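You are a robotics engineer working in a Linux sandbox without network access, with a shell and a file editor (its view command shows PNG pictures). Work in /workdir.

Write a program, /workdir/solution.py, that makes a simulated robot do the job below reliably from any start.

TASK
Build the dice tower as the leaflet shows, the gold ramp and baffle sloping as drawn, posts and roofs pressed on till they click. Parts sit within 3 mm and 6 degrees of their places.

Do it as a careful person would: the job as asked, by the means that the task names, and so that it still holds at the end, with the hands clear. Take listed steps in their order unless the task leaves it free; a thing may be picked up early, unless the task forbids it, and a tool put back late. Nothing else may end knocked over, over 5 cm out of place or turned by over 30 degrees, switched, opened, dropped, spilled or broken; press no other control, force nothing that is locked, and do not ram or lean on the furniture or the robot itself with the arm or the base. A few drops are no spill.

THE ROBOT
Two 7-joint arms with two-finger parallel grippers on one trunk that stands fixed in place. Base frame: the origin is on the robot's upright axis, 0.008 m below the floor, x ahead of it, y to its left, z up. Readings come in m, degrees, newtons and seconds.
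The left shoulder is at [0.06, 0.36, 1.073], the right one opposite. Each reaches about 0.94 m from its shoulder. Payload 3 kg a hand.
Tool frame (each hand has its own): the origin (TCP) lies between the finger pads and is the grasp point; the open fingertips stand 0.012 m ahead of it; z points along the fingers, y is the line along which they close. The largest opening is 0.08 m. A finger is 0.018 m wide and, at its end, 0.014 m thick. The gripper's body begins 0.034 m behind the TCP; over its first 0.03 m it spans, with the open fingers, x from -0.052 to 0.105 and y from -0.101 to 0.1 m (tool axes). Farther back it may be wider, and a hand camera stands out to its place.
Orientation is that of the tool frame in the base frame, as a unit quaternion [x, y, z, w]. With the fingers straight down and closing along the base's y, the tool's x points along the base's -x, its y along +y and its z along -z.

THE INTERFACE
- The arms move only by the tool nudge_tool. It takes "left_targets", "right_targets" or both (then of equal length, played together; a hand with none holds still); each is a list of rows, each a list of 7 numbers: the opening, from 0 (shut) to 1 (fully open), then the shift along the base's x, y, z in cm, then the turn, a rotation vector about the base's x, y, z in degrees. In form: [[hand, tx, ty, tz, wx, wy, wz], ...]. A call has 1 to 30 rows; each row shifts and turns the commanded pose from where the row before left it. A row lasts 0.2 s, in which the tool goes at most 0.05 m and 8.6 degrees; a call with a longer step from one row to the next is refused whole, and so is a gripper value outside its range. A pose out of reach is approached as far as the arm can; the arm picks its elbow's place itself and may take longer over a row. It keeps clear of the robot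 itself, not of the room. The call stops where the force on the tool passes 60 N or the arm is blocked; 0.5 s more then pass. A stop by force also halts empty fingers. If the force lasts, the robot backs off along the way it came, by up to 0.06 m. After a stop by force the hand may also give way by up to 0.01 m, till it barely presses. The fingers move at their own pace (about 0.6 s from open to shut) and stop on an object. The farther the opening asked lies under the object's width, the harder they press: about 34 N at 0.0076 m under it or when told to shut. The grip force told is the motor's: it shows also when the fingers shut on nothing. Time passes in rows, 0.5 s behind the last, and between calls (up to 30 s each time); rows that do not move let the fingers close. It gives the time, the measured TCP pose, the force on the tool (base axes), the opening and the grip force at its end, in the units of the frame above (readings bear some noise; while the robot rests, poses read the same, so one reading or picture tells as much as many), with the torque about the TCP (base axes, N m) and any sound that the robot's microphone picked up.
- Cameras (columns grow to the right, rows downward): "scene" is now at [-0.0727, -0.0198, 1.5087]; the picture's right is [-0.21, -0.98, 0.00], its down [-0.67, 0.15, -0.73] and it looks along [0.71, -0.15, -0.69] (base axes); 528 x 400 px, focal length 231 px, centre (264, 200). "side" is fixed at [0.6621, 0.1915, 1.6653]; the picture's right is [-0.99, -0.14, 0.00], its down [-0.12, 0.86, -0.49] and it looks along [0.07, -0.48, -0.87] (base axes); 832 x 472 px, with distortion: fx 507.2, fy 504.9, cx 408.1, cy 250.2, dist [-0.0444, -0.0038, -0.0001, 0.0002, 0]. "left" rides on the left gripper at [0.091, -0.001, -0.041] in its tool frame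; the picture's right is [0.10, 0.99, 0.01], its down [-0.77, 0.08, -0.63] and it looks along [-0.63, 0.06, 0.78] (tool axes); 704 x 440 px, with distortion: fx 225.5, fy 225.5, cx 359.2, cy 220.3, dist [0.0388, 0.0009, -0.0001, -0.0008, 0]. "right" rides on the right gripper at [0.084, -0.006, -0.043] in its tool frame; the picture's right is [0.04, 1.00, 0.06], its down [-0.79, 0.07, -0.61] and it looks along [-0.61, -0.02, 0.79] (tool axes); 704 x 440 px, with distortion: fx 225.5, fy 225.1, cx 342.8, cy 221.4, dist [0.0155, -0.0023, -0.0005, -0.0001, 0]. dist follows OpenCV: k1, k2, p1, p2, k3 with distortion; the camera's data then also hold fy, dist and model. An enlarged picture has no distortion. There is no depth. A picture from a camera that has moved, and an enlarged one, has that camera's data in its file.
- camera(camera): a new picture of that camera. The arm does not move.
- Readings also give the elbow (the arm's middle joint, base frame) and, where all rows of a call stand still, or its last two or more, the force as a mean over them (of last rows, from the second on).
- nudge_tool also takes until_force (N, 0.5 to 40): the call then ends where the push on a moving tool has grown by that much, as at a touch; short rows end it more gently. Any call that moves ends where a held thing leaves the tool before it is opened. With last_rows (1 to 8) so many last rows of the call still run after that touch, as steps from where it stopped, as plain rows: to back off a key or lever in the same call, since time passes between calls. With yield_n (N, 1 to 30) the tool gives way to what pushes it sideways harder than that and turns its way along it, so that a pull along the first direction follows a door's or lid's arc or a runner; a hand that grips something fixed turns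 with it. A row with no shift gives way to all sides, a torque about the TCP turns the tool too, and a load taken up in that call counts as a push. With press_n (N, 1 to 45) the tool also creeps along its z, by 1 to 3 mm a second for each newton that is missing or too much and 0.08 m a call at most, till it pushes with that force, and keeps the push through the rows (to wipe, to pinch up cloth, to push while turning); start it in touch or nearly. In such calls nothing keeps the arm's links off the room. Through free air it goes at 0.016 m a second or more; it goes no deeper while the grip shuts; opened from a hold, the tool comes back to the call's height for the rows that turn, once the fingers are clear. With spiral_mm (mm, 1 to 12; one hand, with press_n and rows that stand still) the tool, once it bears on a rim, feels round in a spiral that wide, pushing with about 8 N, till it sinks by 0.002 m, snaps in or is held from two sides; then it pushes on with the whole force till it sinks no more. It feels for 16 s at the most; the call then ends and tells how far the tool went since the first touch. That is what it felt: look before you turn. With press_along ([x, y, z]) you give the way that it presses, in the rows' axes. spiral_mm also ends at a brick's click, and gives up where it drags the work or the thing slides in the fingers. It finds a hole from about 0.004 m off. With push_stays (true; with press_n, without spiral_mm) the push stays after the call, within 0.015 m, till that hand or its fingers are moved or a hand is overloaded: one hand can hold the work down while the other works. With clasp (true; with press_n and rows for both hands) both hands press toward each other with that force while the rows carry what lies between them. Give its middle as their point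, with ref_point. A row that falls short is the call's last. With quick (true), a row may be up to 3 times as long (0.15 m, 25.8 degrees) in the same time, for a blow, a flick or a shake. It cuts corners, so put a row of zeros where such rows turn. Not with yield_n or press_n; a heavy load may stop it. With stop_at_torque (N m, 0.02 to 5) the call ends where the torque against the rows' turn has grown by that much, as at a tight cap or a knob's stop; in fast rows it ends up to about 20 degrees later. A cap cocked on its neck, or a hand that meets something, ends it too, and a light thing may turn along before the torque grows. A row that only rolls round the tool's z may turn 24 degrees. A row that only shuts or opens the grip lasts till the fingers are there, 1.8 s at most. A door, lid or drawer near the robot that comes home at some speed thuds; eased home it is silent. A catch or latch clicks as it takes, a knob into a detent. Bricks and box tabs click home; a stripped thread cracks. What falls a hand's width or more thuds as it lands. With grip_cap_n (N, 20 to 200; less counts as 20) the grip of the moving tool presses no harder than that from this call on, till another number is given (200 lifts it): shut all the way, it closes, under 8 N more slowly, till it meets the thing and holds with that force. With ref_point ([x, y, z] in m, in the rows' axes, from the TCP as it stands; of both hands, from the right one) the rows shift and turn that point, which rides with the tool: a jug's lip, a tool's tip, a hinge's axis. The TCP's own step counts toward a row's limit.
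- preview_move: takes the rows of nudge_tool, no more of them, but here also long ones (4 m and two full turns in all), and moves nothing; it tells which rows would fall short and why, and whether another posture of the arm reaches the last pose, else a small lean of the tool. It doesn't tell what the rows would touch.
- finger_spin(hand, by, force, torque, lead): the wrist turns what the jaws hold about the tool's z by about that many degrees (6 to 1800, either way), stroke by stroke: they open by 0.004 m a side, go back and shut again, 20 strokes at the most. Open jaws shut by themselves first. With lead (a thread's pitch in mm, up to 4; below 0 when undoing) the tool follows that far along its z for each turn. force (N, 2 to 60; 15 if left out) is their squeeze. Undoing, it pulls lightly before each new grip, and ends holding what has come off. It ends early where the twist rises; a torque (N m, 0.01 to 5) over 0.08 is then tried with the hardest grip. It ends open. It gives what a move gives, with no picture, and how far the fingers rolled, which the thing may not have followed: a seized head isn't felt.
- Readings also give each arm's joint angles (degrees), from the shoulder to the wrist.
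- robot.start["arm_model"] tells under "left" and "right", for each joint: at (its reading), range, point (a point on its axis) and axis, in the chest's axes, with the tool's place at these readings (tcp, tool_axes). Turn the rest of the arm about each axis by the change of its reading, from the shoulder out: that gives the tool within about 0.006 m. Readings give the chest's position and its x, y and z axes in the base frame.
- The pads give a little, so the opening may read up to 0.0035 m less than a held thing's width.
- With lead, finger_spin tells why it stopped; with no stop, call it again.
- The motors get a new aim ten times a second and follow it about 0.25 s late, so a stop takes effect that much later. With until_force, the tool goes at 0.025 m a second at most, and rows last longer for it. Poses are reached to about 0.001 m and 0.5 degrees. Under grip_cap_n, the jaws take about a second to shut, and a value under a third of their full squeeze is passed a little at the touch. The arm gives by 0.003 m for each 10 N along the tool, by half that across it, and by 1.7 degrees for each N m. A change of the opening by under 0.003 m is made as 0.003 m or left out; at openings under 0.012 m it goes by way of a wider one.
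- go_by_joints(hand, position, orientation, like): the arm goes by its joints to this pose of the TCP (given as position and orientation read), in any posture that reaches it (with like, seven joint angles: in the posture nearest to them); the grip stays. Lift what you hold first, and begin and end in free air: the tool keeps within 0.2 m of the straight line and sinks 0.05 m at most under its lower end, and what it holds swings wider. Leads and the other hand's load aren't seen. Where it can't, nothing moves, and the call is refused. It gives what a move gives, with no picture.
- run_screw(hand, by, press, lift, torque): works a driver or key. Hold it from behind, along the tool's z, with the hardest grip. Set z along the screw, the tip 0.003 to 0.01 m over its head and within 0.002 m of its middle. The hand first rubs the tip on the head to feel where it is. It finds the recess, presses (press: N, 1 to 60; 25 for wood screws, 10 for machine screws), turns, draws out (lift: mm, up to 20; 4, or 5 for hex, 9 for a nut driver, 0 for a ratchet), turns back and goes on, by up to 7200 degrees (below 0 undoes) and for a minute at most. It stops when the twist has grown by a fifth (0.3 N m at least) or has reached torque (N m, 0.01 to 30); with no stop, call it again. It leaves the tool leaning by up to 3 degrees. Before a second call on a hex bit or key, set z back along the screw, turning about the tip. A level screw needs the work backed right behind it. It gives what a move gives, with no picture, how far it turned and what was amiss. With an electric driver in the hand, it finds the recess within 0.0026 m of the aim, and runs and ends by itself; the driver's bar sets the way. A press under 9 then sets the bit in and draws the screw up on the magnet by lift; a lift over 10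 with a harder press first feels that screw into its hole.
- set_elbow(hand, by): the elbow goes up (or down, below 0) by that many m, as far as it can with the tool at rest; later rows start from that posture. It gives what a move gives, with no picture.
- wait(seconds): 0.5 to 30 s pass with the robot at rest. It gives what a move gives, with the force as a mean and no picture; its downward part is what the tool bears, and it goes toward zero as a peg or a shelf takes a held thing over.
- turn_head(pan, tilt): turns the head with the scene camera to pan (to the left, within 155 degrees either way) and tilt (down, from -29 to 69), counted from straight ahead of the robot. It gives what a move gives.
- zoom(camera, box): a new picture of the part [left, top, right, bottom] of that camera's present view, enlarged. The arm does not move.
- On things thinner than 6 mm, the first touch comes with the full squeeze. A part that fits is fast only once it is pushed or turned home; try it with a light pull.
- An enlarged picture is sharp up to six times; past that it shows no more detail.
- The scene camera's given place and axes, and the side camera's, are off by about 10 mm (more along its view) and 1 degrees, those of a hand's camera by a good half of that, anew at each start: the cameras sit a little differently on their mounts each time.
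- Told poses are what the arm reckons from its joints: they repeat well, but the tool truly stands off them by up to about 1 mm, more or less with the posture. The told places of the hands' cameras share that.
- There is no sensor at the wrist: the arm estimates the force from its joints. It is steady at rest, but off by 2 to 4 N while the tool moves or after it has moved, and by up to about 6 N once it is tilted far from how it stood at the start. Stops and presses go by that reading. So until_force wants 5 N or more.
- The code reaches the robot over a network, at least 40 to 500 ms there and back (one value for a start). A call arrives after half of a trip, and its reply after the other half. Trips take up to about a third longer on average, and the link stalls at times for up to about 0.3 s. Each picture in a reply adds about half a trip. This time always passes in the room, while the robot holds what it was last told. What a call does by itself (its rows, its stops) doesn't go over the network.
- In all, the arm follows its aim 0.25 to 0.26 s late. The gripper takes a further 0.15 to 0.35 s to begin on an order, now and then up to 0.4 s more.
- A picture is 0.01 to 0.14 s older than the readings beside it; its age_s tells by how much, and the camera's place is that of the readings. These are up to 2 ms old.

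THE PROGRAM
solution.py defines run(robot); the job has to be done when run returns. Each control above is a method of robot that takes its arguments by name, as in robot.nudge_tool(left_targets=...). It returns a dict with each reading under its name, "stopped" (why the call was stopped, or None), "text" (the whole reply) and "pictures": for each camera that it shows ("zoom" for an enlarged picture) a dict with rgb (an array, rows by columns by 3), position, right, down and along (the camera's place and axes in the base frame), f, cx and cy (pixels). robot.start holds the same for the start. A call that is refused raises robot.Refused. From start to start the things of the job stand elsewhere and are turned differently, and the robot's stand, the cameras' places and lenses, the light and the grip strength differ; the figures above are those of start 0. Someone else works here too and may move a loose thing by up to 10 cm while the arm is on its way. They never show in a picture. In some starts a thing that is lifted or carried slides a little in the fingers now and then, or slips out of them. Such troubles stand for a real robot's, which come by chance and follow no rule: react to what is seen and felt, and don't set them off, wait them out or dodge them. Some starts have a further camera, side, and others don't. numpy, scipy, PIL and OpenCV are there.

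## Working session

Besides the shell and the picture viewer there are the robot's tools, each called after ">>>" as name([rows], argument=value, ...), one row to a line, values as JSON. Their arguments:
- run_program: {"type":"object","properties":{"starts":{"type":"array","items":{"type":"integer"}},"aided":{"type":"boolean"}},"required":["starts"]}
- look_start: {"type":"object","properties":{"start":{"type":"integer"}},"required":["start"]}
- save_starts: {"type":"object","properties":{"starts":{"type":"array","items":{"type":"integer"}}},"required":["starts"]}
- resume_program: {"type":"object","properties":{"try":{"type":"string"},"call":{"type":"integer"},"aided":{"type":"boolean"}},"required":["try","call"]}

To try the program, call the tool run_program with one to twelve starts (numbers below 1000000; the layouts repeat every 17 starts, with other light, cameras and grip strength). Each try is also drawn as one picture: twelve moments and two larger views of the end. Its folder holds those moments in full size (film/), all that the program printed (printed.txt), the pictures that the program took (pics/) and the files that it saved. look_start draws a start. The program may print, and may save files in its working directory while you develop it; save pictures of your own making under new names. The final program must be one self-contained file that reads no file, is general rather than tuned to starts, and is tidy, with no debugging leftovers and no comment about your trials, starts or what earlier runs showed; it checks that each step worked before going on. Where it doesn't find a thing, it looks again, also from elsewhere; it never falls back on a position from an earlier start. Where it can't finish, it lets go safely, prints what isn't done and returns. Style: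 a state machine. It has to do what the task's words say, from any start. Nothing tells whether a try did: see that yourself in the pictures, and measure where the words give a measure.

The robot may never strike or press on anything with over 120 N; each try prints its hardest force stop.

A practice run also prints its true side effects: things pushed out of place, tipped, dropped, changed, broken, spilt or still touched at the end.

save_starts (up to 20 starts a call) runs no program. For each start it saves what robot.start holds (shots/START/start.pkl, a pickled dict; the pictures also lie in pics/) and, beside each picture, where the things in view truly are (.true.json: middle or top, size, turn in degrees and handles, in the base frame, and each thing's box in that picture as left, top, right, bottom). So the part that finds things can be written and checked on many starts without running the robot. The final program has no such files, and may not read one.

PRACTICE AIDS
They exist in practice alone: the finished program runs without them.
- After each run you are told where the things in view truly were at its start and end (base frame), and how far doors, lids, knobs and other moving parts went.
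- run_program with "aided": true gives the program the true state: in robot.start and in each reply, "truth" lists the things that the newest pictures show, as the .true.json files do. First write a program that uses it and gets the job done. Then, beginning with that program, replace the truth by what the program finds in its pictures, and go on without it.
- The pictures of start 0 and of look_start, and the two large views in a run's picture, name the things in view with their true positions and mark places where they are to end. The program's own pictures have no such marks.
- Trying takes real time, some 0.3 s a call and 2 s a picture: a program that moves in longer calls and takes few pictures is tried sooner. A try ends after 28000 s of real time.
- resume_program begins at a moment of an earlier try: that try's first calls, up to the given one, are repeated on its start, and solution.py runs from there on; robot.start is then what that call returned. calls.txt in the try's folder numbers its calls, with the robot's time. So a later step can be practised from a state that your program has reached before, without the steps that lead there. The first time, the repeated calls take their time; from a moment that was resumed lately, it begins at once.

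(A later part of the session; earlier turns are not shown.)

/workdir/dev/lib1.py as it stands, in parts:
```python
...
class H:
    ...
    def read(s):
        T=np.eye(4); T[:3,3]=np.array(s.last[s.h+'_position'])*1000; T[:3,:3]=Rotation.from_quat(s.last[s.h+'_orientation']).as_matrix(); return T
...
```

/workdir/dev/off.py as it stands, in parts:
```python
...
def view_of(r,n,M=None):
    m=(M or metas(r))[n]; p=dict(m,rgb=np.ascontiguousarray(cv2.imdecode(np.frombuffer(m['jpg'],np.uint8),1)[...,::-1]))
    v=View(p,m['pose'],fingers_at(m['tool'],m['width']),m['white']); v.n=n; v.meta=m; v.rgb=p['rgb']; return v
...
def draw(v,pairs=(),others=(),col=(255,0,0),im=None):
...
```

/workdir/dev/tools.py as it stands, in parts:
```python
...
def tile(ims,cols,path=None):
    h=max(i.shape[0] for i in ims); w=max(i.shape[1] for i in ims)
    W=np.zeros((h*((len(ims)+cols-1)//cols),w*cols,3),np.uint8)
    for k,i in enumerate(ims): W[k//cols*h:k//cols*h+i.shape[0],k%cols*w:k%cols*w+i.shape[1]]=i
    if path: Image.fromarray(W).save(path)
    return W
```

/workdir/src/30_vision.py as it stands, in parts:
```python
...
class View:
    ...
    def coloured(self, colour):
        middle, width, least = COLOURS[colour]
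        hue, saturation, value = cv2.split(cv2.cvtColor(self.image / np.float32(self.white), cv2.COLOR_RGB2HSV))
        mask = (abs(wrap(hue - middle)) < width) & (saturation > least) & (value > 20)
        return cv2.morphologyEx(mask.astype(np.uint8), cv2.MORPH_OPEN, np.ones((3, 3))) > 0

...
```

>>> run_program(starts=[0,1,2,3,4,5,6,7,8,10,11,12], aided=true)

```text
start 0: the program ran to its end; ended at 183 s after 87 calls; force stops 0; side effects: none; picture: runs/013_start0/film.png
truly, at the start (base frame, m): tower courtyard middle [0.769, -0.309, 0.762], turned -90.0 degrees; dice ramp middle [0.793, -0.009, 0.763], turned -112.0 degrees; gate wall middle [0.699, -0.572, 0.776], turned 76.0 degrees; window wall middle [0.616, -0.551, 0.776], turned -104.0 degrees; plain wall middle [0.658, -0.561, 0.776], turned -104.0 degrees; window wall middle [0.729, -0.095, 0.776], turned -104.0 degrees; plain wall middle [0.741, -0.582, 0.776], turned -104.0 degrees; window wall middle [0.771, -0.105, 0.776], turned 76.0 degrees; plain wall middle [0.854, -0.126, 0.776], turned -104.0 degrees; window wall middle [0.813, -0.115, 0.776], turned -104.0 degrees; dice baffle middle [0.705, 0.052, 0.762], turned -115.0 degrees; battlement crown middle [0.697, -0.77, 0.757], turned -121.0 degrees; grooved post middle [0.705, -0.192, 0.814], turned -104.0 degrees; grooved post middle [0.747, -0.202, 0.814], turned -104.0 degrees; grooved post middle [0.789, -0.212, 0.814], turned -104.0 degrees; grooved post middle [0.83, -0.223, 0.814], turned -104.0 degrees
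truly, at the end (base frame, m): tower courtyard middle [0.769, -0.309, 0.762], turned -90.0 degrees; dice ramp middle [0.793, -0.009, 0.763], turned -112.0 degrees; gate wall middle [0.699, -0.572, 0.776], turned 76.0 degrees; window wall middle [0.616, -0.551, 0.776], turned -104.0 degrees; plain wall middle [0.658, -0.561, 0.776], turned -104.0 degrees; window wall middle [0.729, -0.095, 0.776], turned -104.0 degrees; plain wall middle [0.741, -0.582, 0.776], turned -104.0 degrees; window wall middle [0.771, -0.105, 0.776], turned 76.0 degrees; plain wall middle [0.854, -0.126, 0.776], turned -104.0 degrees; window wall middle [0.813, -0.115, 0.776], turned -104.0 degrees; dice baffle middle [0.705, 0.052, 0.762], turned -115.0 degrees; battlement crown middle [0.697, -0.77, 0.757], turned -121.0 degrees; grooved post middle [0.705, -0.192, 0.814], turned -104.0 degrees; grooved post middle [0.747, -0.202, 0.814], turned -104.0 degrees; grooved post middle [0.789, -0.212, 0.814], turned -104.0 degrees; grooved post middle [0.83, -0.223, 0.814], turned -104.0 degrees
BAD gate wall plain wall [2.  0.6 0.7] 0.1
BAD window wall plain wall [1.6 0.3 0.7] 0.1
BAD plain wall window wall [ 1.3 -0.1  0.7] 0.1
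BAD window wall gate wall [2.6 0.8 0.7] -0.0
BAD plain wall window wall [2.7 0.5 0.7] -0.0
survey ok 87 187

start 1: the program ran to its end; ended at 280 s after 73 calls; force stops 0; side effects: none; picture: runs/013_start1/film.png
truly, at the start (base frame, m): tower courtyard middle [0.784, -0.042, 0.75], turned -90.0 degrees; dice ramp middle [0.862, 0.29, 0.751], turned -48.0 degrees; gate wall middle [0.778, 0.162, 0.764], turned 96.0 degrees; window wall middle [0.735, 0.158, 0.764], turned 96.0 degrees; plain wall middle [0.738, -0.314, 0.764], turned 96.0 degrees; window wall middle [0.821, 0.167, 0.764], turned 96.0 degrees; plain wall middle [0.692, 0.154, 0.764], turned 96.0 degrees; window wall middle [0.823, -0.305, 0.764], turned -84.0 degrees; plain wall middle [0.781, -0.31, 0.764], turned 96.0 degrees; window wall middle [0.866, -0.301, 0.764], turned -84.0 degrees; dice baffle middle [0.662, 0.271, 0.75], turned -49.0 degrees; battlement crown middle [0.779, -0.455, 0.745], turned -98.0 degrees; grooved post middle [0.702, 0.055, 0.802], turned -84.0 degrees; grooved post middle [0.745, 0.059, 0.802], turned -84.0 degrees; grooved post middle [0.788, 0.063, 0.802], turned -84.0 degrees; grooved post middle [0.83, 0.067, 0.802], turned -84.0 degrees
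truly, at the end (base frame, m): tower courtyard middle [0.784, -0.042, 0.75], turned -90.0 degrees; dice ramp middle [0.862, 0.29, 0.751], turned -48.0 degrees; gate wall middle [0.778, 0.162, 0.764], turned 96.0 degrees; window wall middle [0.735, 0.158, 0.764], turned 96.0 degrees; plain wall middle [0.738, -0.314, 0.764], turned 96.0 degrees; window wall middle [0.821, 0.167, 0.764], turned 96.0 degrees; plain wall middle [0.692, 0.154, 0.764], turned 96.0 degrees; window wall middle [0.823, -0.305, 0.764], turned -84.0 degrees; plain wall middle [0.781, -0.31, 0.764], turned 96.0 degrees; window wall middle [0.866, -0.301, 0.764], turned -84.0 degrees; dice baffle middle [0.662, 0.271, 0.75], turned -49.0 degrees; battlement crown middle [0.779, -0.455, 0.745], turned -98.0 degrees; grooved post middle [0.702, 0.055, 0.802], turned -84.0 degrees; grooved post middle [0.745, 0.059, 0.802], turned -84.0 degrees; grooved post middle [0.788, 0.063, 0.802], turned -84.0 degrees; grooved post middle [0.83, 0.067, 0.802], turned -84.0 degrees
BAD dice ramp ramp [ 4.6  1.3 -0.2] -0.1
BAD gate wall gate wall [ 2.8  1.9 -0.3] -0.3
BAD window wall window wall [ 2.9  1.6 -0.3] -0.3
BAD plain wall plain wall [ 3.   1.3 -0.3] -0.3
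survey ok 73 439

start 2: the program ran to its end; ended at 151 s after 74 calls; force stops 0; side effects: none; picture: runs/013_start2/film.png
truly, at the start (base frame, m): tower courtyard middle [0.769, 0.025, 0.751], turned -61.0 degrees; dice ramp middle [0.756, 0.439, 0.752], turned -83.0 degrees; gate wall middle [0.818, -0.2, 0.764], turned -77.0 degrees; window wall middle [0.777, -0.209, 0.764], turned -77.0 degrees; plain wall middle [0.9, -0.182, 0.764], turned 103.0 degrees; window wall middle [0.675, 0.25, 0.764], turned -77.0 degrees; plain wall middle [0.757, 0.268, 0.764], turned -77.0 degrees; window wall middle [0.859, -0.191, 0.764], turned -77.0 degrees; plain wall middle [0.716, 0.259, 0.764], turned 103.0 degrees; window wall middle [0.798, 0.277, 0.764], turned -77.0 degrees; dice baffle middle [0.604, 0.332, 0.751], turned -40.0 degrees; battlement crown middle [0.865, -0.327, 0.746], turned -67.0 degrees; grooved post middle [0.697, 0.152, 0.802], turned -77.0 degrees; grooved post middle [0.738, 0.161, 0.802], turned -77.0 degrees; grooved post middle [0.778, 0.171, 0.802], turned -77.0 degrees; grooved post middle [0.819, 0.18, 0.802], turned -77.0 degrees
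truly, at the end (base frame, m): tower courtyard middle [0.769, 0.025, 0.751], turned -61.0 degrees; dice ramp middle [0.756, 0.439, 0.752], turned -83.0 degrees; gate wall middle [0.818, -0.2, 0.764], turned -77.0 degrees; window wall middle [0.777, -0.209, 0.764], turned -77.0 degrees; plain wall middle [0.9, -0.182, 0.764], turned 103.0 degrees; window wall middle [0.675, 0.25, 0.764], turned -77.0 degrees; plain wall middle [0.757, 0.268, 0.764], turned -77.0 degrees; window wall middle [0.859, -0.191, 0.764], turned -77.0 degrees; plain wall middle [0.716, 0.259, 0.764], turned 103.0 degrees; window wall middle [0.798, 0.277, 0.764], turned -77.0 degrees; dice baffle middle [0.604, 0.332, 0.751], turned -40.0 degrees; battlement crown middle [0.865, -0.327, 0.746], turned -67.0 degrees; grooved post middle [0.697, 0.152, 0.802], turned -77.0 degrees; grooved post middle [0.738, 0.161, 0.802], turned -77.0 degrees; grooved post middle [0.778, 0.171, 0.802], turned -77.0 degrees; grooved post middle [0.819, 0.18, 0.802], turned -77.0 degrees
BAD gate wall window wall [-2.2 -0.5 -0.2] -0.5
BAD plain wall gate wall [-2.2 -0.3 -0.2] -0.5
BAD window wall plain wall [41.2  8.8 -0.2] -0.4
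survey ok 74 182

start 3: the program ran to its end; ended at 117 s after 60 calls; force stops 0; side effects: none; picture: runs/013_start3/film.png
truly, at the start (base frame, m): tower courtyard middle [0.828, -0.185, 0.749], turned -131.0 degrees; dice ramp middle [0.783, 0.135, 0.75], turned -86.0 degrees; gate wall middle [0.814, 0.046, 0.762], turned -91.0 degrees; window wall middle [0.855, 0.045, 0.762], turned -91.0 degrees; plain wall middle [0.773, 0.047, 0.762], turned -91.0 degrees; window wall middle [0.762, -0.423, 0.762], turned -91.0 degrees; plain wall middle [0.721, -0.422, 0.762], turned -91.0 degrees; window wall middle [0.803, -0.424, 0.762], turned -91.0 degrees; plain wall middle [0.732, 0.048, 0.762], turned -91.0 degrees; window wall middle [0.844, -0.425, 0.762], turned -91.0 degrees; dice baffle middle [0.637, 0.152, 0.749], turned -101.0 degrees; battlement crown middle [0.731, -0.574, 0.743], turned -107.0 degrees; grooved post middle [0.73, -0.052, 0.798], turned -91.0 degrees; grooved post middle [0.771, -0.053, 0.798], turned -91.0 degrees; grooved post middle [0.812, -0.054, 0.798], turned -91.0 degrees; grooved post middle [0.853, -0.055, 0.798], turned -91.0 degrees
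truly, at the end (base frame, m): tower courtyard middle [0.828, -0.185, 0.749], turned -131.0 degrees; dice ramp middle [0.783, 0.135, 0.75], turned -86.0 degrees; gate wall middle [0.814, 0.046, 0.762], turned -91.0 degrees; window wall middle [0.855, 0.045, 0.762], turned -91.0 degrees; plain wall middle [0.773, 0.047, 0.762], turned -91.0 degrees; window wall middle [0.762, -0.423, 0.762], turned -91.0 degrees; plain wall middle [0.721, -0.422, 0.762], turned -91.0 degrees; window wall middle [0.803, -0.424, 0.762], turned -91.0 degrees; plain wall middle [0.732, 0.048, 0.762], turned -91.0 degrees; window wall middle [0.844, -0.425, 0.762], turned -91.0 degrees; dice baffle middle [0.637, 0.152, 0.749], turned -101.0 degrees; battlement crown middle [0.731, -0.574, 0.743], turned -107.0 degrees; grooved post middle [0.73, -0.052, 0.798], turned -91.0 degrees; grooved post middle [0.771, -0.053, 0.798], turned -91.0 degrees; grooved post middle [0.812, -0.054, 0.798], turned -91.0 degrees; grooved post middle [0.853, -0.055, 0.798], turned -91.0 degrees
survey ok 60 147

start 4: the program ran to its end; ended at 99 s after 60 calls; force stops 0; side effects: none; picture: runs/013_start4/film.png
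truly, at the start (base frame, m): tower courtyard middle [0.712, -0.355, 0.747], turned -97.0 degrees; dice ramp middle [0.899, -0.118, 0.748], turned -77.0 degrees; gate wall middle [0.83, -0.133, 0.76], turned 76.0 degrees; window wall middle [0.589, -0.557, 0.76], turned -104.0 degrees; plain wall middle [0.788, -0.122, 0.76], turned 76.0 degrees; window wall middle [0.746, -0.112, 0.76], turned 76.0 degrees; plain wall middle [0.631, -0.567, 0.76], turned -104.0 degrees; window wall middle [0.673, -0.578, 0.76], turned -104.0 degrees; plain wall middle [0.704, -0.101, 0.76], turned 76.0 degrees; window wall middle [0.715, -0.589, 0.76], turned -104.0 degrees; dice baffle middle [0.738, 0.02, 0.747], turned -65.0 degrees; battlement crown middle [0.728, -0.748, 0.741], turned -102.0 degrees; grooved post middle [0.68, -0.198, 0.799], turned -104.0 degrees; grooved post middle [0.722, -0.209, 0.799], turned -104.0 degrees; grooved post middle [0.764, -0.219, 0.799], turned -104.0 degrees; grooved post middle [0.805, -0.23, 0.799], turned -104.0 degrees
truly, at the end (base frame, m): tower courtyard middle [0.712, -0.355, 0.747], turned -97.0 degrees; dice ramp middle [0.899, -0.118, 0.748], turned -77.0 degrees; gate wall middle [0.83, -0.133, 0.76], turned 76.0 degrees; window wall middle [0.589, -0.557, 0.76], turned -104.0 degrees; plain wall middle [0.788, -0.122, 0.76], turned 76.0 degrees; window wall middle [0.746, -0.112, 0.76], turned 76.0 degrees; plain wall middle [0.631, -0.567, 0.76], turned -104.0 degrees; window wall middle [0.673, -0.578, 0.76], turned -104.0 degrees; plain wall middle [0.704, -0.101, 0.76], turned 76.0 degrees; window wall middle [0.715, -0.589, 0.76], turned -104.0 degrees; dice baffle middle [0.738, 0.02, 0.747], turned -65.0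 degrees; battlement crown middle [0.728, -0.748, 0.741], turned -102.0 degrees; grooved post middle [0.68, -0.198, 0.799], turned -104.0 degrees; grooved post middle [0.722, -0.209, 0.799], turned -104.0 degrees; grooved post middle [0.764, -0.219, 0.799], turned -104.0 degrees; grooved post middle [0.805, -0.23, 0.799], turned -104.0 degrees
BAD plain wall window wall [ 41.7 -11.    1.5] -0.3
survey ok 60 142

start 5: the program ran to its end; ended at 114 s after 66 calls; force stops 0; side effects: none; picture: runs/013_start5/film.png
truly, at the start (base frame, m): tower courtyard middle [0.741, -0.26, 0.764], turned -90.0 degrees; dice ramp middle [0.885, 0.114, 0.765], turned -77.0 degrees; gate wall middle [0.79, -0.5, 0.777], turned -98.0 degrees; window wall middle [0.814, -0.029, 0.777], turned 82.0 degrees; plain wall middle [0.707, -0.488, 0.777], turned 82.0 degrees; window wall middle [0.856, -0.034, 0.777], turned -98.0 degrees; plain wall middle [0.665, -0.482, 0.777], turned 82.0 degrees; window wall middle [0.749, -0.494, 0.777], turned -98.0 degrees; plain wall middle [0.772, -0.023, 0.777], turned 82.0 degrees; window wall middle [0.73, -0.017, 0.777], turned -98.0 degrees; dice baffle middle [0.782, 0.118, 0.764], turned -103.0 degrees; battlement crown middle [0.642, -0.658, 0.759], turned -137.0 degrees; grooved post middle [0.717, -0.116, 0.815], turned -98.0 degrees; grooved post middle [0.758, -0.122, 0.815], turned -98.0 degrees; grooved post middle [0.8, -0.128, 0.815], turned -98.0 degrees; grooved post middle [0.842, -0.133, 0.815], turned -98.0 degrees
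truly, at the end (base frame, m): tower courtyard middle [0.741, -0.26, 0.764], turned -90.0 degrees; dice ramp middle [0.885, 0.114, 0.765], turned -77.0 degrees; gate wall middle [0.79, -0.5, 0.777], turned -98.0 degrees; window wall middle [0.814, -0.029, 0.777], turned 82.0 degrees; plain wall middle [0.707, -0.488, 0.777], turned 82.0 degrees; window wall middle [0.856, -0.034, 0.777], turned -98.0 degrees; plain wall middle [0.665, -0.482, 0.777], turned 82.0 degrees; window wall middle [0.749, -0.494, 0.777], turned -98.0 degrees; plain wall middle [0.772, -0.023, 0.777], turned 82.0 degrees; window wall middle [0.73, -0.017, 0.777], turned -98.0 degrees; dice baffle middle [0.782, 0.118, 0.764], turned -103.0 degrees; battlement crown middle [0.642, -0.658, 0.759], turned -137.0 degrees; grooved post middle [0.717, -0.116, 0.815], turned -98.0 degrees; grooved post middle [0.758, -0.122, 0.815], turned -98.0 degrees; grooved post middle [0.8, -0.128, 0.815], turned -98.0 degrees; grooved post middle [0.842, -0.133, 0.815], turned -98.0 degrees
BAD dice ramp ramp [-1.1 -4.3  1. ] -0.2
BAD dice baffle baffle [ 0.  -3.3  0.3] -0.7
survey ok 66 167

start 6: the program ran to its end; ended at 112 s after 61 calls; force stops 0; side effects: none; picture: runs/013_start6/film.png
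truly, at the start (base frame, m): tower courtyard middle [0.728, -0.226, 0.761], turned -96.0 degrees; dice ramp middle [0.844, 0.102, 0.762], turned -86.0 degrees; gate wall middle [0.816, 0.019, 0.775], turned -96.0 degrees; window wall middle [0.73, 0.028, 0.775], turned -96.0 degrees; plain wall middle [0.771, -0.449, 0.775], turned 84.0 degrees; window wall middle [0.728, -0.444, 0.775], turned -96.0 degrees; plain wall middle [0.684, -0.44, 0.775], turned -96.0 degrees; window wall middle [0.86, 0.015, 0.775], turned 84.0 degrees; plain wall middle [0.814, -0.453, 0.775], turned 84.0 degrees; window wall middle [0.773, 0.023, 0.775], turned 84.0 degrees; dice baffle middle [0.73, 0.2, 0.761], turned -107.0 degrees; battlement crown middle [0.799, -0.568, 0.756], turned -115.0 degrees; grooved post middle [0.72, -0.072, 0.814], turned -96.0 degrees; grooved post middle [0.763, -0.076, 0.814], turned -96.0 degrees; grooved post middle [0.807, -0.08, 0.814], turned -96.0 degrees; grooved post middle [0.85, -0.085, 0.814], turned -96.0 degrees
truly, at the end (base frame, m): tower courtyard middle [0.728, -0.226, 0.761], turned -96.0 degrees; dice ramp middle [0.844, 0.102, 0.762], turned -86.0 degrees; gate wall middle [0.816, 0.019, 0.775], turned -96.0 degrees; window wall middle [0.73, 0.028, 0.775], turned -96.0 degrees; plain wall middle [0.771, -0.449, 0.775], turned 84.0 degrees; window wall middle [0.728, -0.444, 0.775], turned -96.0 degrees; plain wall middle [0.684, -0.44, 0.775], turned -96.0 degrees; window wall middle [0.86, 0.015, 0.775], turned 84.0 degrees; plain wall middle [0.814, -0.453, 0.775], turned 84.0 degrees; window wall middle [0.773, 0.023, 0.775], turned 84.0 degrees; dice baffle middle [0.73, 0.2, 0.761], turned -107.0 degrees; battlement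 crown middle [0.799, -0.568, 0.756], turned -115.0 degrees; grooved post middle [0.72, -0.072, 0.814], turned -96.0 degrees; grooved post middle [0.763, -0.076, 0.814], turned -96.0 degrees; grooved post middle [0.807, -0.08, 0.814], turned -96.0 degrees; grooved post middle [0.85, -0.085, 0.814], turned -96.0 degrees
BAD gate wall window wall [ 0.4 -0.2  0.2] 0.4
BAD window wall window wall [43.  -5.   0.2] 0.4
BAD plain wall gate wall [-0.8  0.2  0.2] 0.4
survey ok 61 175

start 7: the program ran to its end; ended at 116 s after 59 calls; force stops 0; side effects: none; picture: runs/013_start7/film.png
truly, at the start (base frame, m): tower courtyard middle [0.67, -0.286, 0.754], turned -117.0 degrees; dice ramp middle [0.848, -0.03, 0.755], turned -107.0 degrees; gate wall middle [0.709, -0.077, 0.768], turned -102.0 degrees; window wall middle [0.61, -0.536, 0.768], turned -102.0 degrees; plain wall middle [0.789, -0.094, 0.768], turned -102.0 degrees; window wall middle [0.69, -0.554, 0.768], turned 78.0 degrees; plain wall middle [0.65, -0.545, 0.768], turned -102.0 degrees; window wall middle [0.749, -0.086, 0.768], turned 78.0 degrees; plain wall middle [0.829, -0.103, 0.768], turned -102.0 degrees; window wall middle [0.73, -0.562, 0.768], turned -102.0 degrees; dice baffle middle [0.641, 0.036, 0.754], turned -108.0 degrees; battlement crown middle [0.744, -0.659, 0.749], turned -74.0 degrees; grooved post middle [0.688, -0.175, 0.804], turned -102.0 degrees; grooved post middle [0.728, -0.183, 0.804], turned -102.0 degrees; grooved post middle [0.768, -0.192, 0.804], turned -102.0 degrees; grooved post middle [0.808, -0.201, 0.804], turned -102.0 degrees
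truly, at the end (base frame, m): tower courtyard middle [0.67, -0.286, 0.754], turned -117.0 degrees; dice ramp middle [0.848, -0.03, 0.755], turned -107.0 degrees; gate wall middle [0.709, -0.077, 0.768], turned -102.0 degrees; window wall middle [0.61, -0.536, 0.768], turned -102.0 degrees; plain wall middle [0.789, -0.094, 0.768], turned -102.0 degrees; window wall middle [0.69, -0.554, 0.768], turned 78.0 degrees; plain wall middle [0.65, -0.545, 0.768], turned -102.0 degrees; window wall middle [0.749, -0.086, 0.768], turned 78.0 degrees; plain wall middle [0.829, -0.103, 0.768], turned -102.0 degrees; window wall middle [0.73, -0.562, 0.768], turned -102.0 degrees; dice baffle middle [0.641, 0.036, 0.754], turned -108.0 degrees; battlement crown middle [0.744, -0.659, 0.749], turned -74.0 degrees; grooved post middle [0.688, -0.175, 0.804], turned -102.0 degrees; grooved post middle [0.728, -0.183, 0.804], turned -102.0 degrees; grooved post middle [0.768, -0.192, 0.804], turned -102.0 degrees; grooved post middle [0.808, -0.201, 0.804], turned -102.0 degrees
BAD window wall window wall [ 2.  -2.2 -0.7] -0.4
survey ok 59 142

start 8: the program ran to its end; ended at 114 s after 65 calls; force stops 0; side effects: none; picture: runs/013_start8/film.png
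truly, at the start (base frame, m): tower courtyard middle [0.738, -0.174, 0.746], turned -99.0 degrees; dice ramp middle [0.892, 0.23, 0.747], turned -44.0 degrees; gate wall middle [0.809, -0.423, 0.759], turned -93.0 degrees; window wall middle [0.793, 0.048, 0.759], turned 87.0 degrees; plain wall middle [0.75, 0.051, 0.759], turned -93.0 degrees; window wall middle [0.835, 0.046, 0.759], turned -93.0 degrees; plain wall middle [0.682, -0.416, 0.759], turned 87.0 degrees; window wall middle [0.766, -0.421, 0.759], turned -93.0 degrees; plain wall middle [0.708, 0.053, 0.759], turned 87.0 degrees; window wall middle [0.724, -0.419, 0.759], turned 87.0 degrees; dice baffle middle [0.692, 0.186, 0.746], turned -51.0 degrees; battlement crown middle [0.854, -0.527, 0.74], turned -72.0 degrees; grooved post middle [0.702, -0.047, 0.797], turned -93.0 degrees; grooved post middle [0.745, -0.049, 0.797], turned -93.0 degrees; grooved post middle [0.787, -0.052, 0.797], turned -93.0 degrees; grooved post middle [0.829, -0.054, 0.797], turned -93.0 degrees
truly, at the end (base frame, m): tower courtyard middle [0.738, -0.174, 0.746], turned -99.0 degrees; dice ramp middle [0.892, 0.23, 0.747], turned -44.0 degrees; gate wall middle [0.809, -0.423, 0.759], turned -93.0 degrees; window wall middle [0.793, 0.048, 0.759], turned 87.0 degrees; plain wall middle [0.75, 0.051, 0.759], turned -93.0 degrees; window wall middle [0.835, 0.046, 0.759], turned -93.0 degrees; plain wall middle [0.682, -0.416, 0.759], turned 87.0 degrees; window wall middle [0.766, -0.421, 0.759], turned -93.0 degrees; plain wall middle [0.708, 0.053, 0.759], turned 87.0 degrees; window wall middle [0.724, -0.419, 0.759], turned 87.0 degrees; dice baffle middle [0.692, 0.186, 0.746], turned -51.0 degrees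; battlement crown middle [0.854, -0.527, 0.74], turned -72.0 degrees; grooved post middle [0.702, -0.047, 0.797], turned -93.0 degrees; grooved post middle [0.745, -0.049, 0.797], turned -93.0 degrees; grooved post middle [0.787, -0.052, 0.797], turned -93.0 degrees; grooved post middle [0.829, -0.054, 0.797], turned -93.0 degrees
BAD plain wall plain wall [42.  -2.1 -0.1] -0.2
survey ok 65 172

start 10: the program ran to its end; ended at 219 s after 112 calls; force stops 0; side effects: none; picture: runs/013_start10/film.png
truly, at the start (base frame, m): tower courtyard middle [0.729, -0.05, 0.752], turned -83.0 degrees; dice ramp middle [0.943, 0.299, 0.753], turned -127.0 degrees; gate wall middle [0.748, 0.16, 0.765], turned -84.0 degrees; window wall middle [0.789, 0.164, 0.765], turned -84.0 degrees; plain wall middle [0.707, 0.156, 0.765], turned -84.0 degrees; window wall middle [0.794, -0.308, 0.765], turned -84.0 degrees; plain wall middle [0.83, 0.168, 0.765], turned -84.0 degrees; window wall middle [0.835, -0.304, 0.765], turned -84.0 degrees; plain wall middle [0.753, -0.312, 0.765], turned -84.0 degrees; window wall middle [0.876, -0.3, 0.765], turned -84.0 degrees; dice baffle middle [0.644, 0.322, 0.752], turned -51.0 degrees; battlement crown middle [0.823, -0.439, 0.747], turned -105.0 degrees; grooved post middle [0.717, 0.056, 0.802], turned -84.0 degrees; grooved post middle [0.758, 0.06, 0.802], turned -84.0 degrees; grooved post middle [0.799, 0.064, 0.802], turned -84.0 degrees; grooved post middle [0.84, 0.068, 0.802], turned -84.0 degrees
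truly, at the end (base frame, m): tower courtyard middle [0.729, -0.05, 0.752], turned -83.0 degrees; dice ramp middle [0.943, 0.299, 0.753], turned -127.0 degrees; gate wall middle [0.748, 0.16, 0.765], turned -84.0 degrees; window wall middle [0.789, 0.164, 0.765], turned -84.0 degrees; plain wall middle [0.707, 0.156, 0.765], turned -84.0 degrees; window wall middle [0.794, -0.308, 0.765], turned -84.0 degrees; plain wall middle [0.83, 0.168, 0.765], turned -84.0 degrees; window wall middle [0.835, -0.304, 0.765], turned -84.0 degrees; plain wall middle [0.753, -0.312, 0.765], turned -84.0 degrees; window wall middle [0.876, -0.3, 0.765], turned -84.0 degrees; dice baffle middle [0.644, 0.322, 0.752], turned -51.0 degrees; battlement crown middle [0.823, -0.439, 0.747], turned -105.0 degrees; grooved post middle [0.717, 0.056, 0.802], turned -84.0 degrees; grooved post middle [0.758, 0.06, 0.802], turned -84.0 degrees; grooved post middle [0.799, 0.064, 0.802], turned -84.0 degrees; grooved post middle [0.84, 0.068, 0.802], turned -84.0 degrees
Trouble('not found: wall rack')

start 11: the program ran to its end; ended at 118 s after 66 calls; force stops 0; side effects: none; picture: runs/013_start11/film.png
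truly, at the start (base frame, m): tower courtyard middle [0.754, -0.109, 0.76], turned -65.0 degrees; dice ramp middle [0.874, -0.229, 0.761], turned -114.0 degrees; gate wall middle [0.851, -0.365, 0.773], turned -89.0 degrees; window wall middle [0.726, -0.368, 0.773], turned -89.0 degrees; plain wall middle [0.757, 0.103, 0.773], turned -89.0 degrees; window wall middle [0.768, -0.367, 0.773], turned -89.0 degrees; plain wall middle [0.799, 0.104, 0.773], turned -89.0 degrees; window wall middle [0.84, 0.105, 0.773], turned -89.0 degrees; plain wall middle [0.715, 0.102, 0.773], turned -89.0 degrees; window wall middle [0.809, -0.366, 0.773], turned -89.0 degrees; dice baffle middle [0.652, 0.246, 0.76], turned -65.0 degrees; battlement crown middle [0.809, -0.53, 0.755], turned -115.0 degrees; grooved post middle [0.718, 0.002, 0.811], turned -89.0 degrees; grooved post middle [0.759, 0.003, 0.811], turned -89.0 degrees; grooved post middle [0.801, 0.004, 0.811], turned -89.0 degrees; grooved post middle [0.843, 0.005, 0.811], turned -89.0 degrees
truly, at the end (base frame, m): tower courtyard middle [0.754, -0.109, 0.76], turned -65.0 degrees; dice ramp middle [0.874, -0.229, 0.761], turned -114.0 degrees; gate wall middle [0.851, -0.365, 0.773], turned -89.0 degrees; window wall middle [0.726, -0.368, 0.773], turned -89.0 degrees; plain wall middle [0.757, 0.103, 0.773], turned -89.0 degrees; window wall middle [0.768, -0.367, 0.773], turned -89.0 degrees; plain wall middle [0.799, 0.104, 0.773], turned -89.0 degrees; window wall middle [0.84, 0.105, 0.773], turned -89.0 degrees; plain wall middle [0.715, 0.102, 0.773], turned -89.0 degrees; window wall middle [0.809, -0.366, 0.773], turned -89.0 degrees; dice baffle middle [0.652, 0.246, 0.76], turned -65.0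 degrees; battlement crown middle [0.809, -0.53, 0.755], turned -115.0 degrees; grooved post middle [0.718, 0.002, 0.811], turned -89.0 degrees; grooved post middle [0.759, 0.003, 0.811], turned -89.0 degrees; grooved post middle [0.801, 0.004, 0.811], turned -89.0 degrees; grooved post middle [0.843, 0.005, 0.811], turned -89.0 degrees
survey ok 66 146

start 12: the program ran to its end; ended at 199 s after 71 calls; force stops 0; side effects: none; picture: runs/013_start12/film.png
truly, at the start (base frame, m): tower courtyard middle [0.828, -0.161, 0.749], turned -83.0 degrees; dice ramp middle [0.911, 0.165, 0.75], turned -76.0 degrees; gate wall middle [0.791, -0.403, 0.762], turned -91.0 degrees; window wall middle [0.708, -0.401, 0.762], turned -91.0 degrees; plain wall middle [0.833, -0.404, 0.762], turned 89.0 degrees; window wall middle [0.75, -0.402, 0.762], turned -91.0 degrees; plain wall middle [0.761, 0.068, 0.762], turned -91.0 degrees; window wall middle [0.844, 0.066, 0.762], turned -91.0 degrees; plain wall middle [0.72, 0.069, 0.762], turned -91.0 degrees; window wall middle [0.803, 0.067, 0.762], turned 89.0 degrees; dice baffle middle [0.72, 0.211, 0.749], turned -129.0 degrees; battlement crown middle [0.63, -0.521, 0.744], turned -96.0 degrees; grooved post middle [0.717, -0.031, 0.799], turned -91.0 degrees; grooved post middle [0.759, -0.032, 0.799], turned -91.0 degrees; grooved post middle [0.8, -0.033, 0.799], turned -91.0 degrees; grooved post middle [0.842, -0.034, 0.799], turned -91.0 degrees
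truly, at the end (base frame, m): tower courtyard middle [0.828, -0.161, 0.749], turned -83.0 degrees; dice ramp middle [0.911, 0.165, 0.75], turned -76.0 degrees; gate wall middle [0.791, -0.403, 0.762], turned -91.0 degrees; window wall middle [0.708, -0.401, 0.762], turned -91.0 degrees; plain wall middle [0.833, -0.404, 0.762], turned 89.0 degrees; window wall middle [0.75, -0.402, 0.762], turned -91.0 degrees; plain wall middle [0.761, 0.068, 0.762], turned -91.0 degrees; window wall middle [0.844, 0.066, 0.762], turned -91.0 degrees; plain wall middle [0.72, 0.069, 0.762], turned -91.0 degrees; window wall middle [0.803, 0.067, 0.762], turned 89.0 degrees; dice baffle middle [0.72, 0.211, 0.749], turned -129.0 degrees; battlement crown middle [0.63, -0.521, 0.744], turned -96.0 degrees; grooved post middle [0.717, -0.031, 0.799], turned -91.0 degrees; grooved post middle [0.759, -0.032, 0.799], turned -91.0 degrees; grooved post middle [0.8, -0.033, 0.799], turned -91.0 degrees; grooved post middle [0.842, -0.034, 0.799], turned -91.0 degrees
survey ok 71 330
```

```bash
cd /workdir && for s in 0 1 2 4 6 8 10; do echo == $s; grep -E "wall rack" runs/013_start$s/log.txt | cut -c22-200 | head -5; done; for s in 0 1 2 3 4 5 6 7 8 10 11 12; do grep -E "front|court True" runs/013_start$s/log.txt | cut -c12-200 | tr '\n' ' '; echo; done
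```

```text
== 0
se wall rack view 32 [ 665. -563.  758.] share [0.83 0.8  0.66 0.36 0.28] fill,spill [0.75 0.84 0.51 0.33 0.62] [0.   0.02 0.16 0.01 0.1 ] FOUND [ 720.5 -576.5  749. ] yaw 166.1 t
se wall rack view 41 [774. -61. 758.] share [0.63 0.48 0.32 0.28 0.26] fill,spill [0.88 0.52 0.79 0.59 0.51] [0.11 0.16 0.12 0.31 0.32] FOUND [ 794.7 -109.1  748. ] yaw 166.2 tilt
== 1
se wall rack view 33 [ 500. -326.  745.] share [0.16 0.15 0.14 0.04 0.03] fill,spill [0.62 0.6  0.56 0.56 0.55] [0.43 0.4  0.34 0.51 0.46] 
se wall rack view 34 [ 680. -866.  745.] share [0.27 0.27 0.27 0.24 0.21] fill,spill [0.61 0.55 0.3  0.32 0.42] [0.43 0.49 0.26 0.32 0.34] 
se wall rack view 35 [ 550. -697.  745.] share [0.21 0.17 0.17 0.13 0.11] fill,spill [0.32 0.34 0.45 0.4  0.35] [0.09 0.23 0.26 0.34 0.19] 
se wall rack view 36 [ 788. -318.  745.] share [0.7  0.64 0.62 0.32 0.26] fill,spill [0.56 0.92 0.5  0.7  0.54] [0.05 0.   0.12 0.06 0.08] FOUND [ 803.1 -307.3  735.5] yaw 5.5 til
se wall rack view 41 [ 491. -102.  745.] share [0.19 0.16 0.15 0.14 0.07] fill,spill [0.48 0.6  0.54 0.61 0.59] [0.29 0.36 0.33 0.37 0.46] 
== 2
se wall rack view 43 [ 810. -206.  746.] share [0.81 0.68 0.58 0.38 0.37] fill,spill [0.92 0.47 0.3  0.65 0.55] [0.   0.19 0.06 0.22 0.01] FOUND [ 840.9 -194.8  735.7] yaw 12.6 ti
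se wall rack view 55 [599. 327. 746.] share [0.1  0.1  0.08 0.08 0.07] fill,spill [0.21 0.23 0.36 0.22 0.2 ] [0.   0.   0.07 0.   0.  ] 
se wall rack view 56 [727. 259. 746.] share [0.79 0.66 0.64 0.19 0.15] fill,spill [0.94 0.6  0.53 0.33 0.23] [0.   0.11 0.18 0.26 0.39] FOUND [739.  264.4 736.1] yaw 12.7 tilt 0.0
== 4
se wall rack view 32 [ 636. -570.  743.] share [0.8  0.73 0.65 0.43 0.43] fill,spill [0.97 0.9  0.64 0.8  0.7 ] [0.   0.06 0.16 0.11 0.18] FOUND [ 653.  -572.8  732.5] yaw 165.8 t
se wall rack view 41 [ 727. -107.  743.] share [0.55 0.32 0.28 0.25 0.21] fill,spill [0.95 0.57 0.8  0.55 0.37] [0.01 0.12 0.22 0.19 0.37] FOUND [ 768.4 -117.3  732.5] yaw 165.7 t
== 6
se wall rack view 33 [ 728. -451.  757.] share [0.72 0.67 0.67 0.66 0.49] fill,spill [0.71 0.96 0.66 0.94 0.65] [0.04 0.   0.14 0.   0.14] FOUND [ 752.1 -446.4  746.1] yaw -5.5 ti
se wall rack view 40 [765. -84. 757.] share [0.39 0.39 0.26 0.2  0.18] fill,spill [0.79 0.78 0.54 0.6  0.53] [0.21 0.35 0.4  0.39 0.45] 
se wall rack view 44 [800.  39. 757.] share [0.72 0.69 0.69 0.57 0.35] fill,spill [0.96 0.56 0.56 0.61 0.85] [0.05 0.23 0.23 0.16 0.25] FOUND [797.3  21.4 746.4] yaw 174.5 tilt 0.
== 8
se wall rack view 33 [ 736. -424.  741.] share [0.82 0.74 0.71 0.69 0.65] fill,spill [0.92 0.76 0.96 0.67 0.66] [0.   0.05 0.   0.16 0.16] FOUND [ 745.1 -420.5  730.7] yaw 176.7 t
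se wall rack view 40 [748. -58. 741.] share [0.37 0.37 0.27 0.25 0.23] fill,spill [0.78 0.76 0.61 0.45 0.55] [0.38 0.37 0.42 0.43 0.44] 
se wall rack view 44 [770.  45. 741.] share [0.81 0.81 0.69 0.67 0.65] fill,spill [0.93 0.92 0.61 0.61 0.7 ] [0.   0.   0.16 0.16 0.04] FOUND [771.9  48.9 730.4] yaw 176.7 tilt 0.
== 10
se wall rack view 33 [ 834. -315.  746.] share [0.76 0.67 0.56 0.27 0.27] fill,spill [0.66 0.53 0.46 0.51 0.47] [0.   0.11 0.03 0.12 0.04] 
se wall rack view 41 [ 836. -300.  746.] share [0.93 0.65 0.46 0.45 0.27] fill,spill [0.73 0.32 0.72 0.35 0.26] [0.   0.03 0.01 0.09 0.06] 
se wall rack view 49 [748. 155. 746.] share [0.74 0.67 0.62 0.3  0.28] fill,spill [0.7  0.5  0.42 0.6  0.5 ] [0.   0.03 0.07 0.04 0.1 ] 
se wall rack view 50 [ 816. -294.  746.] share [0.77 0.66 0.65 0.34 0.28] fill,spill [0.6  0.51 0.39 0.43 0.37] [0.   0.03 0.1  0.02 0.1 ] 
se wall rack view 51 [748.  49. 746.] share [0.19 0.19 0.19 0.17 0.14] fill,spill [0.34 0.33 0.39 0.41 0.27] [0.28 0.29 0.34 0.25 0.33] 
 court True [ 813.8 -308.7  764. ] yaw -0.5 tilt 0.0 scale 0.9768 level 748.36 [-7.04  4.67  4.44] [ 0.08  0.27 -0.17] [0.85 0.88 0.89 0.83 0.88 0.9  0.75]  front [ 522.8 -248.6  748.4] yaw -14.5 tilt 0.0 
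 court True [828.  -41.8 751. ] yaw -0.2 tilt 0.0 scale 0.9791 level 735.29 [ 4.88 -2.05 -9.42] [ 0.25 -0.37 -0.1 ] [0.92 0.91 0.84 0.87 0.85 0.82 0.8 ]  front [549.2 -61.8 735.3] yaw 5.4 tilt 0.0 
 court True [807.3  45.3 751.4] yaw 28.9 tilt 0.0 scale 0.9542 level 736.16 [ 1.53 -4.35 -3.99] [ 0.04 -0.23 -0.25] [0.8  0.84 0.83 0.86 0.9  0.9  0.84]  front [557.8  18.7 736.2] yaw 12.5 tilt 0.0 
 court True [ 858.5 -212.8  749.8] yaw -41.3 tilt 0.0 scale 0.9297 level 734.89 [-0.25  2.22  2.07] [-0.02  0.14  0.16] [0.82 0.8  0.83 0.84 0.91 0.9  0.86]  front [ 560.  -148.5  734.9] yaw -1.8 tilt 0.0 
 court True [ 754.7 -360.8  748.8] yaw -7.4 tilt 0.0 scale 0.9804 level 733.11 [ 4.71  0.23 -2.98] [0.4  0.17 0.03] [0.87 0.89 0.89 0.86 0.89 0.86 0.87]  front [ 497.2 -255.2  733.1] yaw -14.3 tilt 0.0 
 court True [ 782.4 -261.5  766. ] yaw -0.9 tilt 0.0 scale 0.9563 level 750.65 [ -3.14   6.61 -10.  ] [ 0.56 -0.02 -0.03] [0.85 0.88 0.88 0.72 0.84 0.81 0.72]  front [ 536.9 -191.2  750.7] yaw -8.4 tilt 0.0 
 court True [ 772.3 -231.2  762.4] yaw -6.0 tilt 0.0 scale 0.9911 level 746.50 [ 0.59  2.66 12.4 ] [ 0.17  0.15 -0.55] [0.83 0.89 0.9  0.87 0.93 0.88 0.8 ]  front [ 548.9 -155.9  746.5] yaw -5.6 tilt 0.0 
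 court True [ 707.8 -306.4  755.2] yaw -27.2 tilt 0.0 scale 0.9317 level 740.32 [-2.12 -3.93  2.49] [-0.17  0.08  0.47] [0.83 0.86 0.86 0.85 0.86 0.84 0.71]  front [ 505.9 -238.3  740.3] yaw -12.4 tilt 0.0 
 court True [ 780.8 -181.2  746.3] yaw -8.9 tilt 0.0 scale 0.9653 level 730.89 [-6.36  6.25  2.86] [ 0.6  -0.32 -0.09] [0.82 0.87 0.92 0.87 0.91 0.86 0.82]  front [ 532.3 -137.2  730.9] yaw -3.7 tilt 0.0 
 court True [771.3 -45.8 751. ] yaw 7.1 tilt 0.0 scale 0.9384 level 736.02 [-0.44  1.56  5.2 ] [-0.3  -0.18 -0.63] [0.79 0.86 0.91 0.87 0.89 0.89 0.85] 
 court True [792.  -93.  761.4] yaw 24.8 tilt 0.0 scale 0.9479 level 746.24 [ 3.48 -3.84 16.79] [ 0.05  0.31 -0.37] [0.83 0.88 0.84 0.85 0.86 0.9  0.85]  front [ 554.2 -101.3  746.2] yaw 0.7 tilt 0.0 
 court True [ 869.6 -157.1  750.3] yaw 7.3 tilt 0.0 scale 0.9423 level 735.27 [1.67 0.4  2.09] [-0.48 -0.47  0.09] [0.81 0.82 0.84 0.86 0.93 0.89 0.85]  front [ 551.  -127.   735.3] yaw -2.4 tilt 0.0 
```

```bash
cd /workdir && cat > /tmp/a.py <<'EOF'
exec(open('/workdir/dev/off.py').read())
ims=[]
for s,n in [(0,32),(0,41),(10,41),(1,32),(2,43),(8,33)]:
    v=view_of('013_start%d'%s,n); im=draw(v); m=v.coloured('warm'); b=im.copy(); b[m]=(0,255,0); ims+= [im,b]
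ims=[cv2.resize(i,(528,330),interpolation=cv2.INTER_AREA) for i in ims]
tile(ims,4,'/workdir/v/a.png')
EOF
python3 /tmp/a.py; grep -E "wall \[" runs/013_start2/log.txt | head -8;  grep -E "wall \[" runs/013_start8/log.txt | head -8
```

```text
[ 72  179s]    plain wall [716.2 258.8 740. ] yaw 12.6 tilt 0.0 [0.03 0.07]
[ 72  179s]    plain wall [757.2 268.  740. ] yaw 12.6 tilt 0.0 [0.02 0.05]
[ 72  179s]    window wall [798.2 277.1 740. ] yaw 12.6 tilt 0.0 [0.16 0.82]
[ 72  179s]    plain wall [839.1 286.3 740. ] yaw 12.6 tilt 0.0 [0.01 0.01]
[ 72  179s]    window wall [ 774.8 -209.6  740. ] yaw 12.5 tilt 0.0 [0.12 0.67]
[ 72  179s]    window wall [ 815.8 -200.5  740. ] yaw 12.5 tilt 0.0 [0.08 0.24]
[ 72  179s]    window wall [ 856.8 -191.4  740. ] yaw 12.5 tilt 0.0 [0.15 0.78]
[ 72  179s]    gate wall [ 897.8 -182.3  740. ] yaw 12.5 tilt 0.0 [0.03 0.07]
[ 63  169s]    plain wall [877.2  43.9 734.8] yaw 176.8 tilt 0.0 [-0. -0.]
[ 63  169s]    window wall [834.8  46.2 734.8] yaw 176.8 tilt 0.0 [0.17 0.89]
[ 63  169s]    window wall [792.4  48.6 734.8] yaw 176.8 tilt 0.0 [0.15 0.85]
[ 63  169s]    plain wall [750.   50.9 734.8] yaw 176.8 tilt 0.0 [0.02 0.06]
[ 63  169s]    gate wall [ 806.8 -423.8  734.8] yaw 176.8 tilt 0.0 [0.03 0.26]
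[ 63  169s]    window wall [ 764.4 -421.4  734.8] yaw 176.8 tilt 0.0 [0.17 0.81]
[ 63  169s]    window wall [ 722.  -419.   734.8] yaw 176.8 tilt 0.0 [0.15 0.75]
[ 63  169s]    plain wall [ 679.6 -416.6  734.8] yaw 176.8 tilt 0.0 [0.03 0.05]
```

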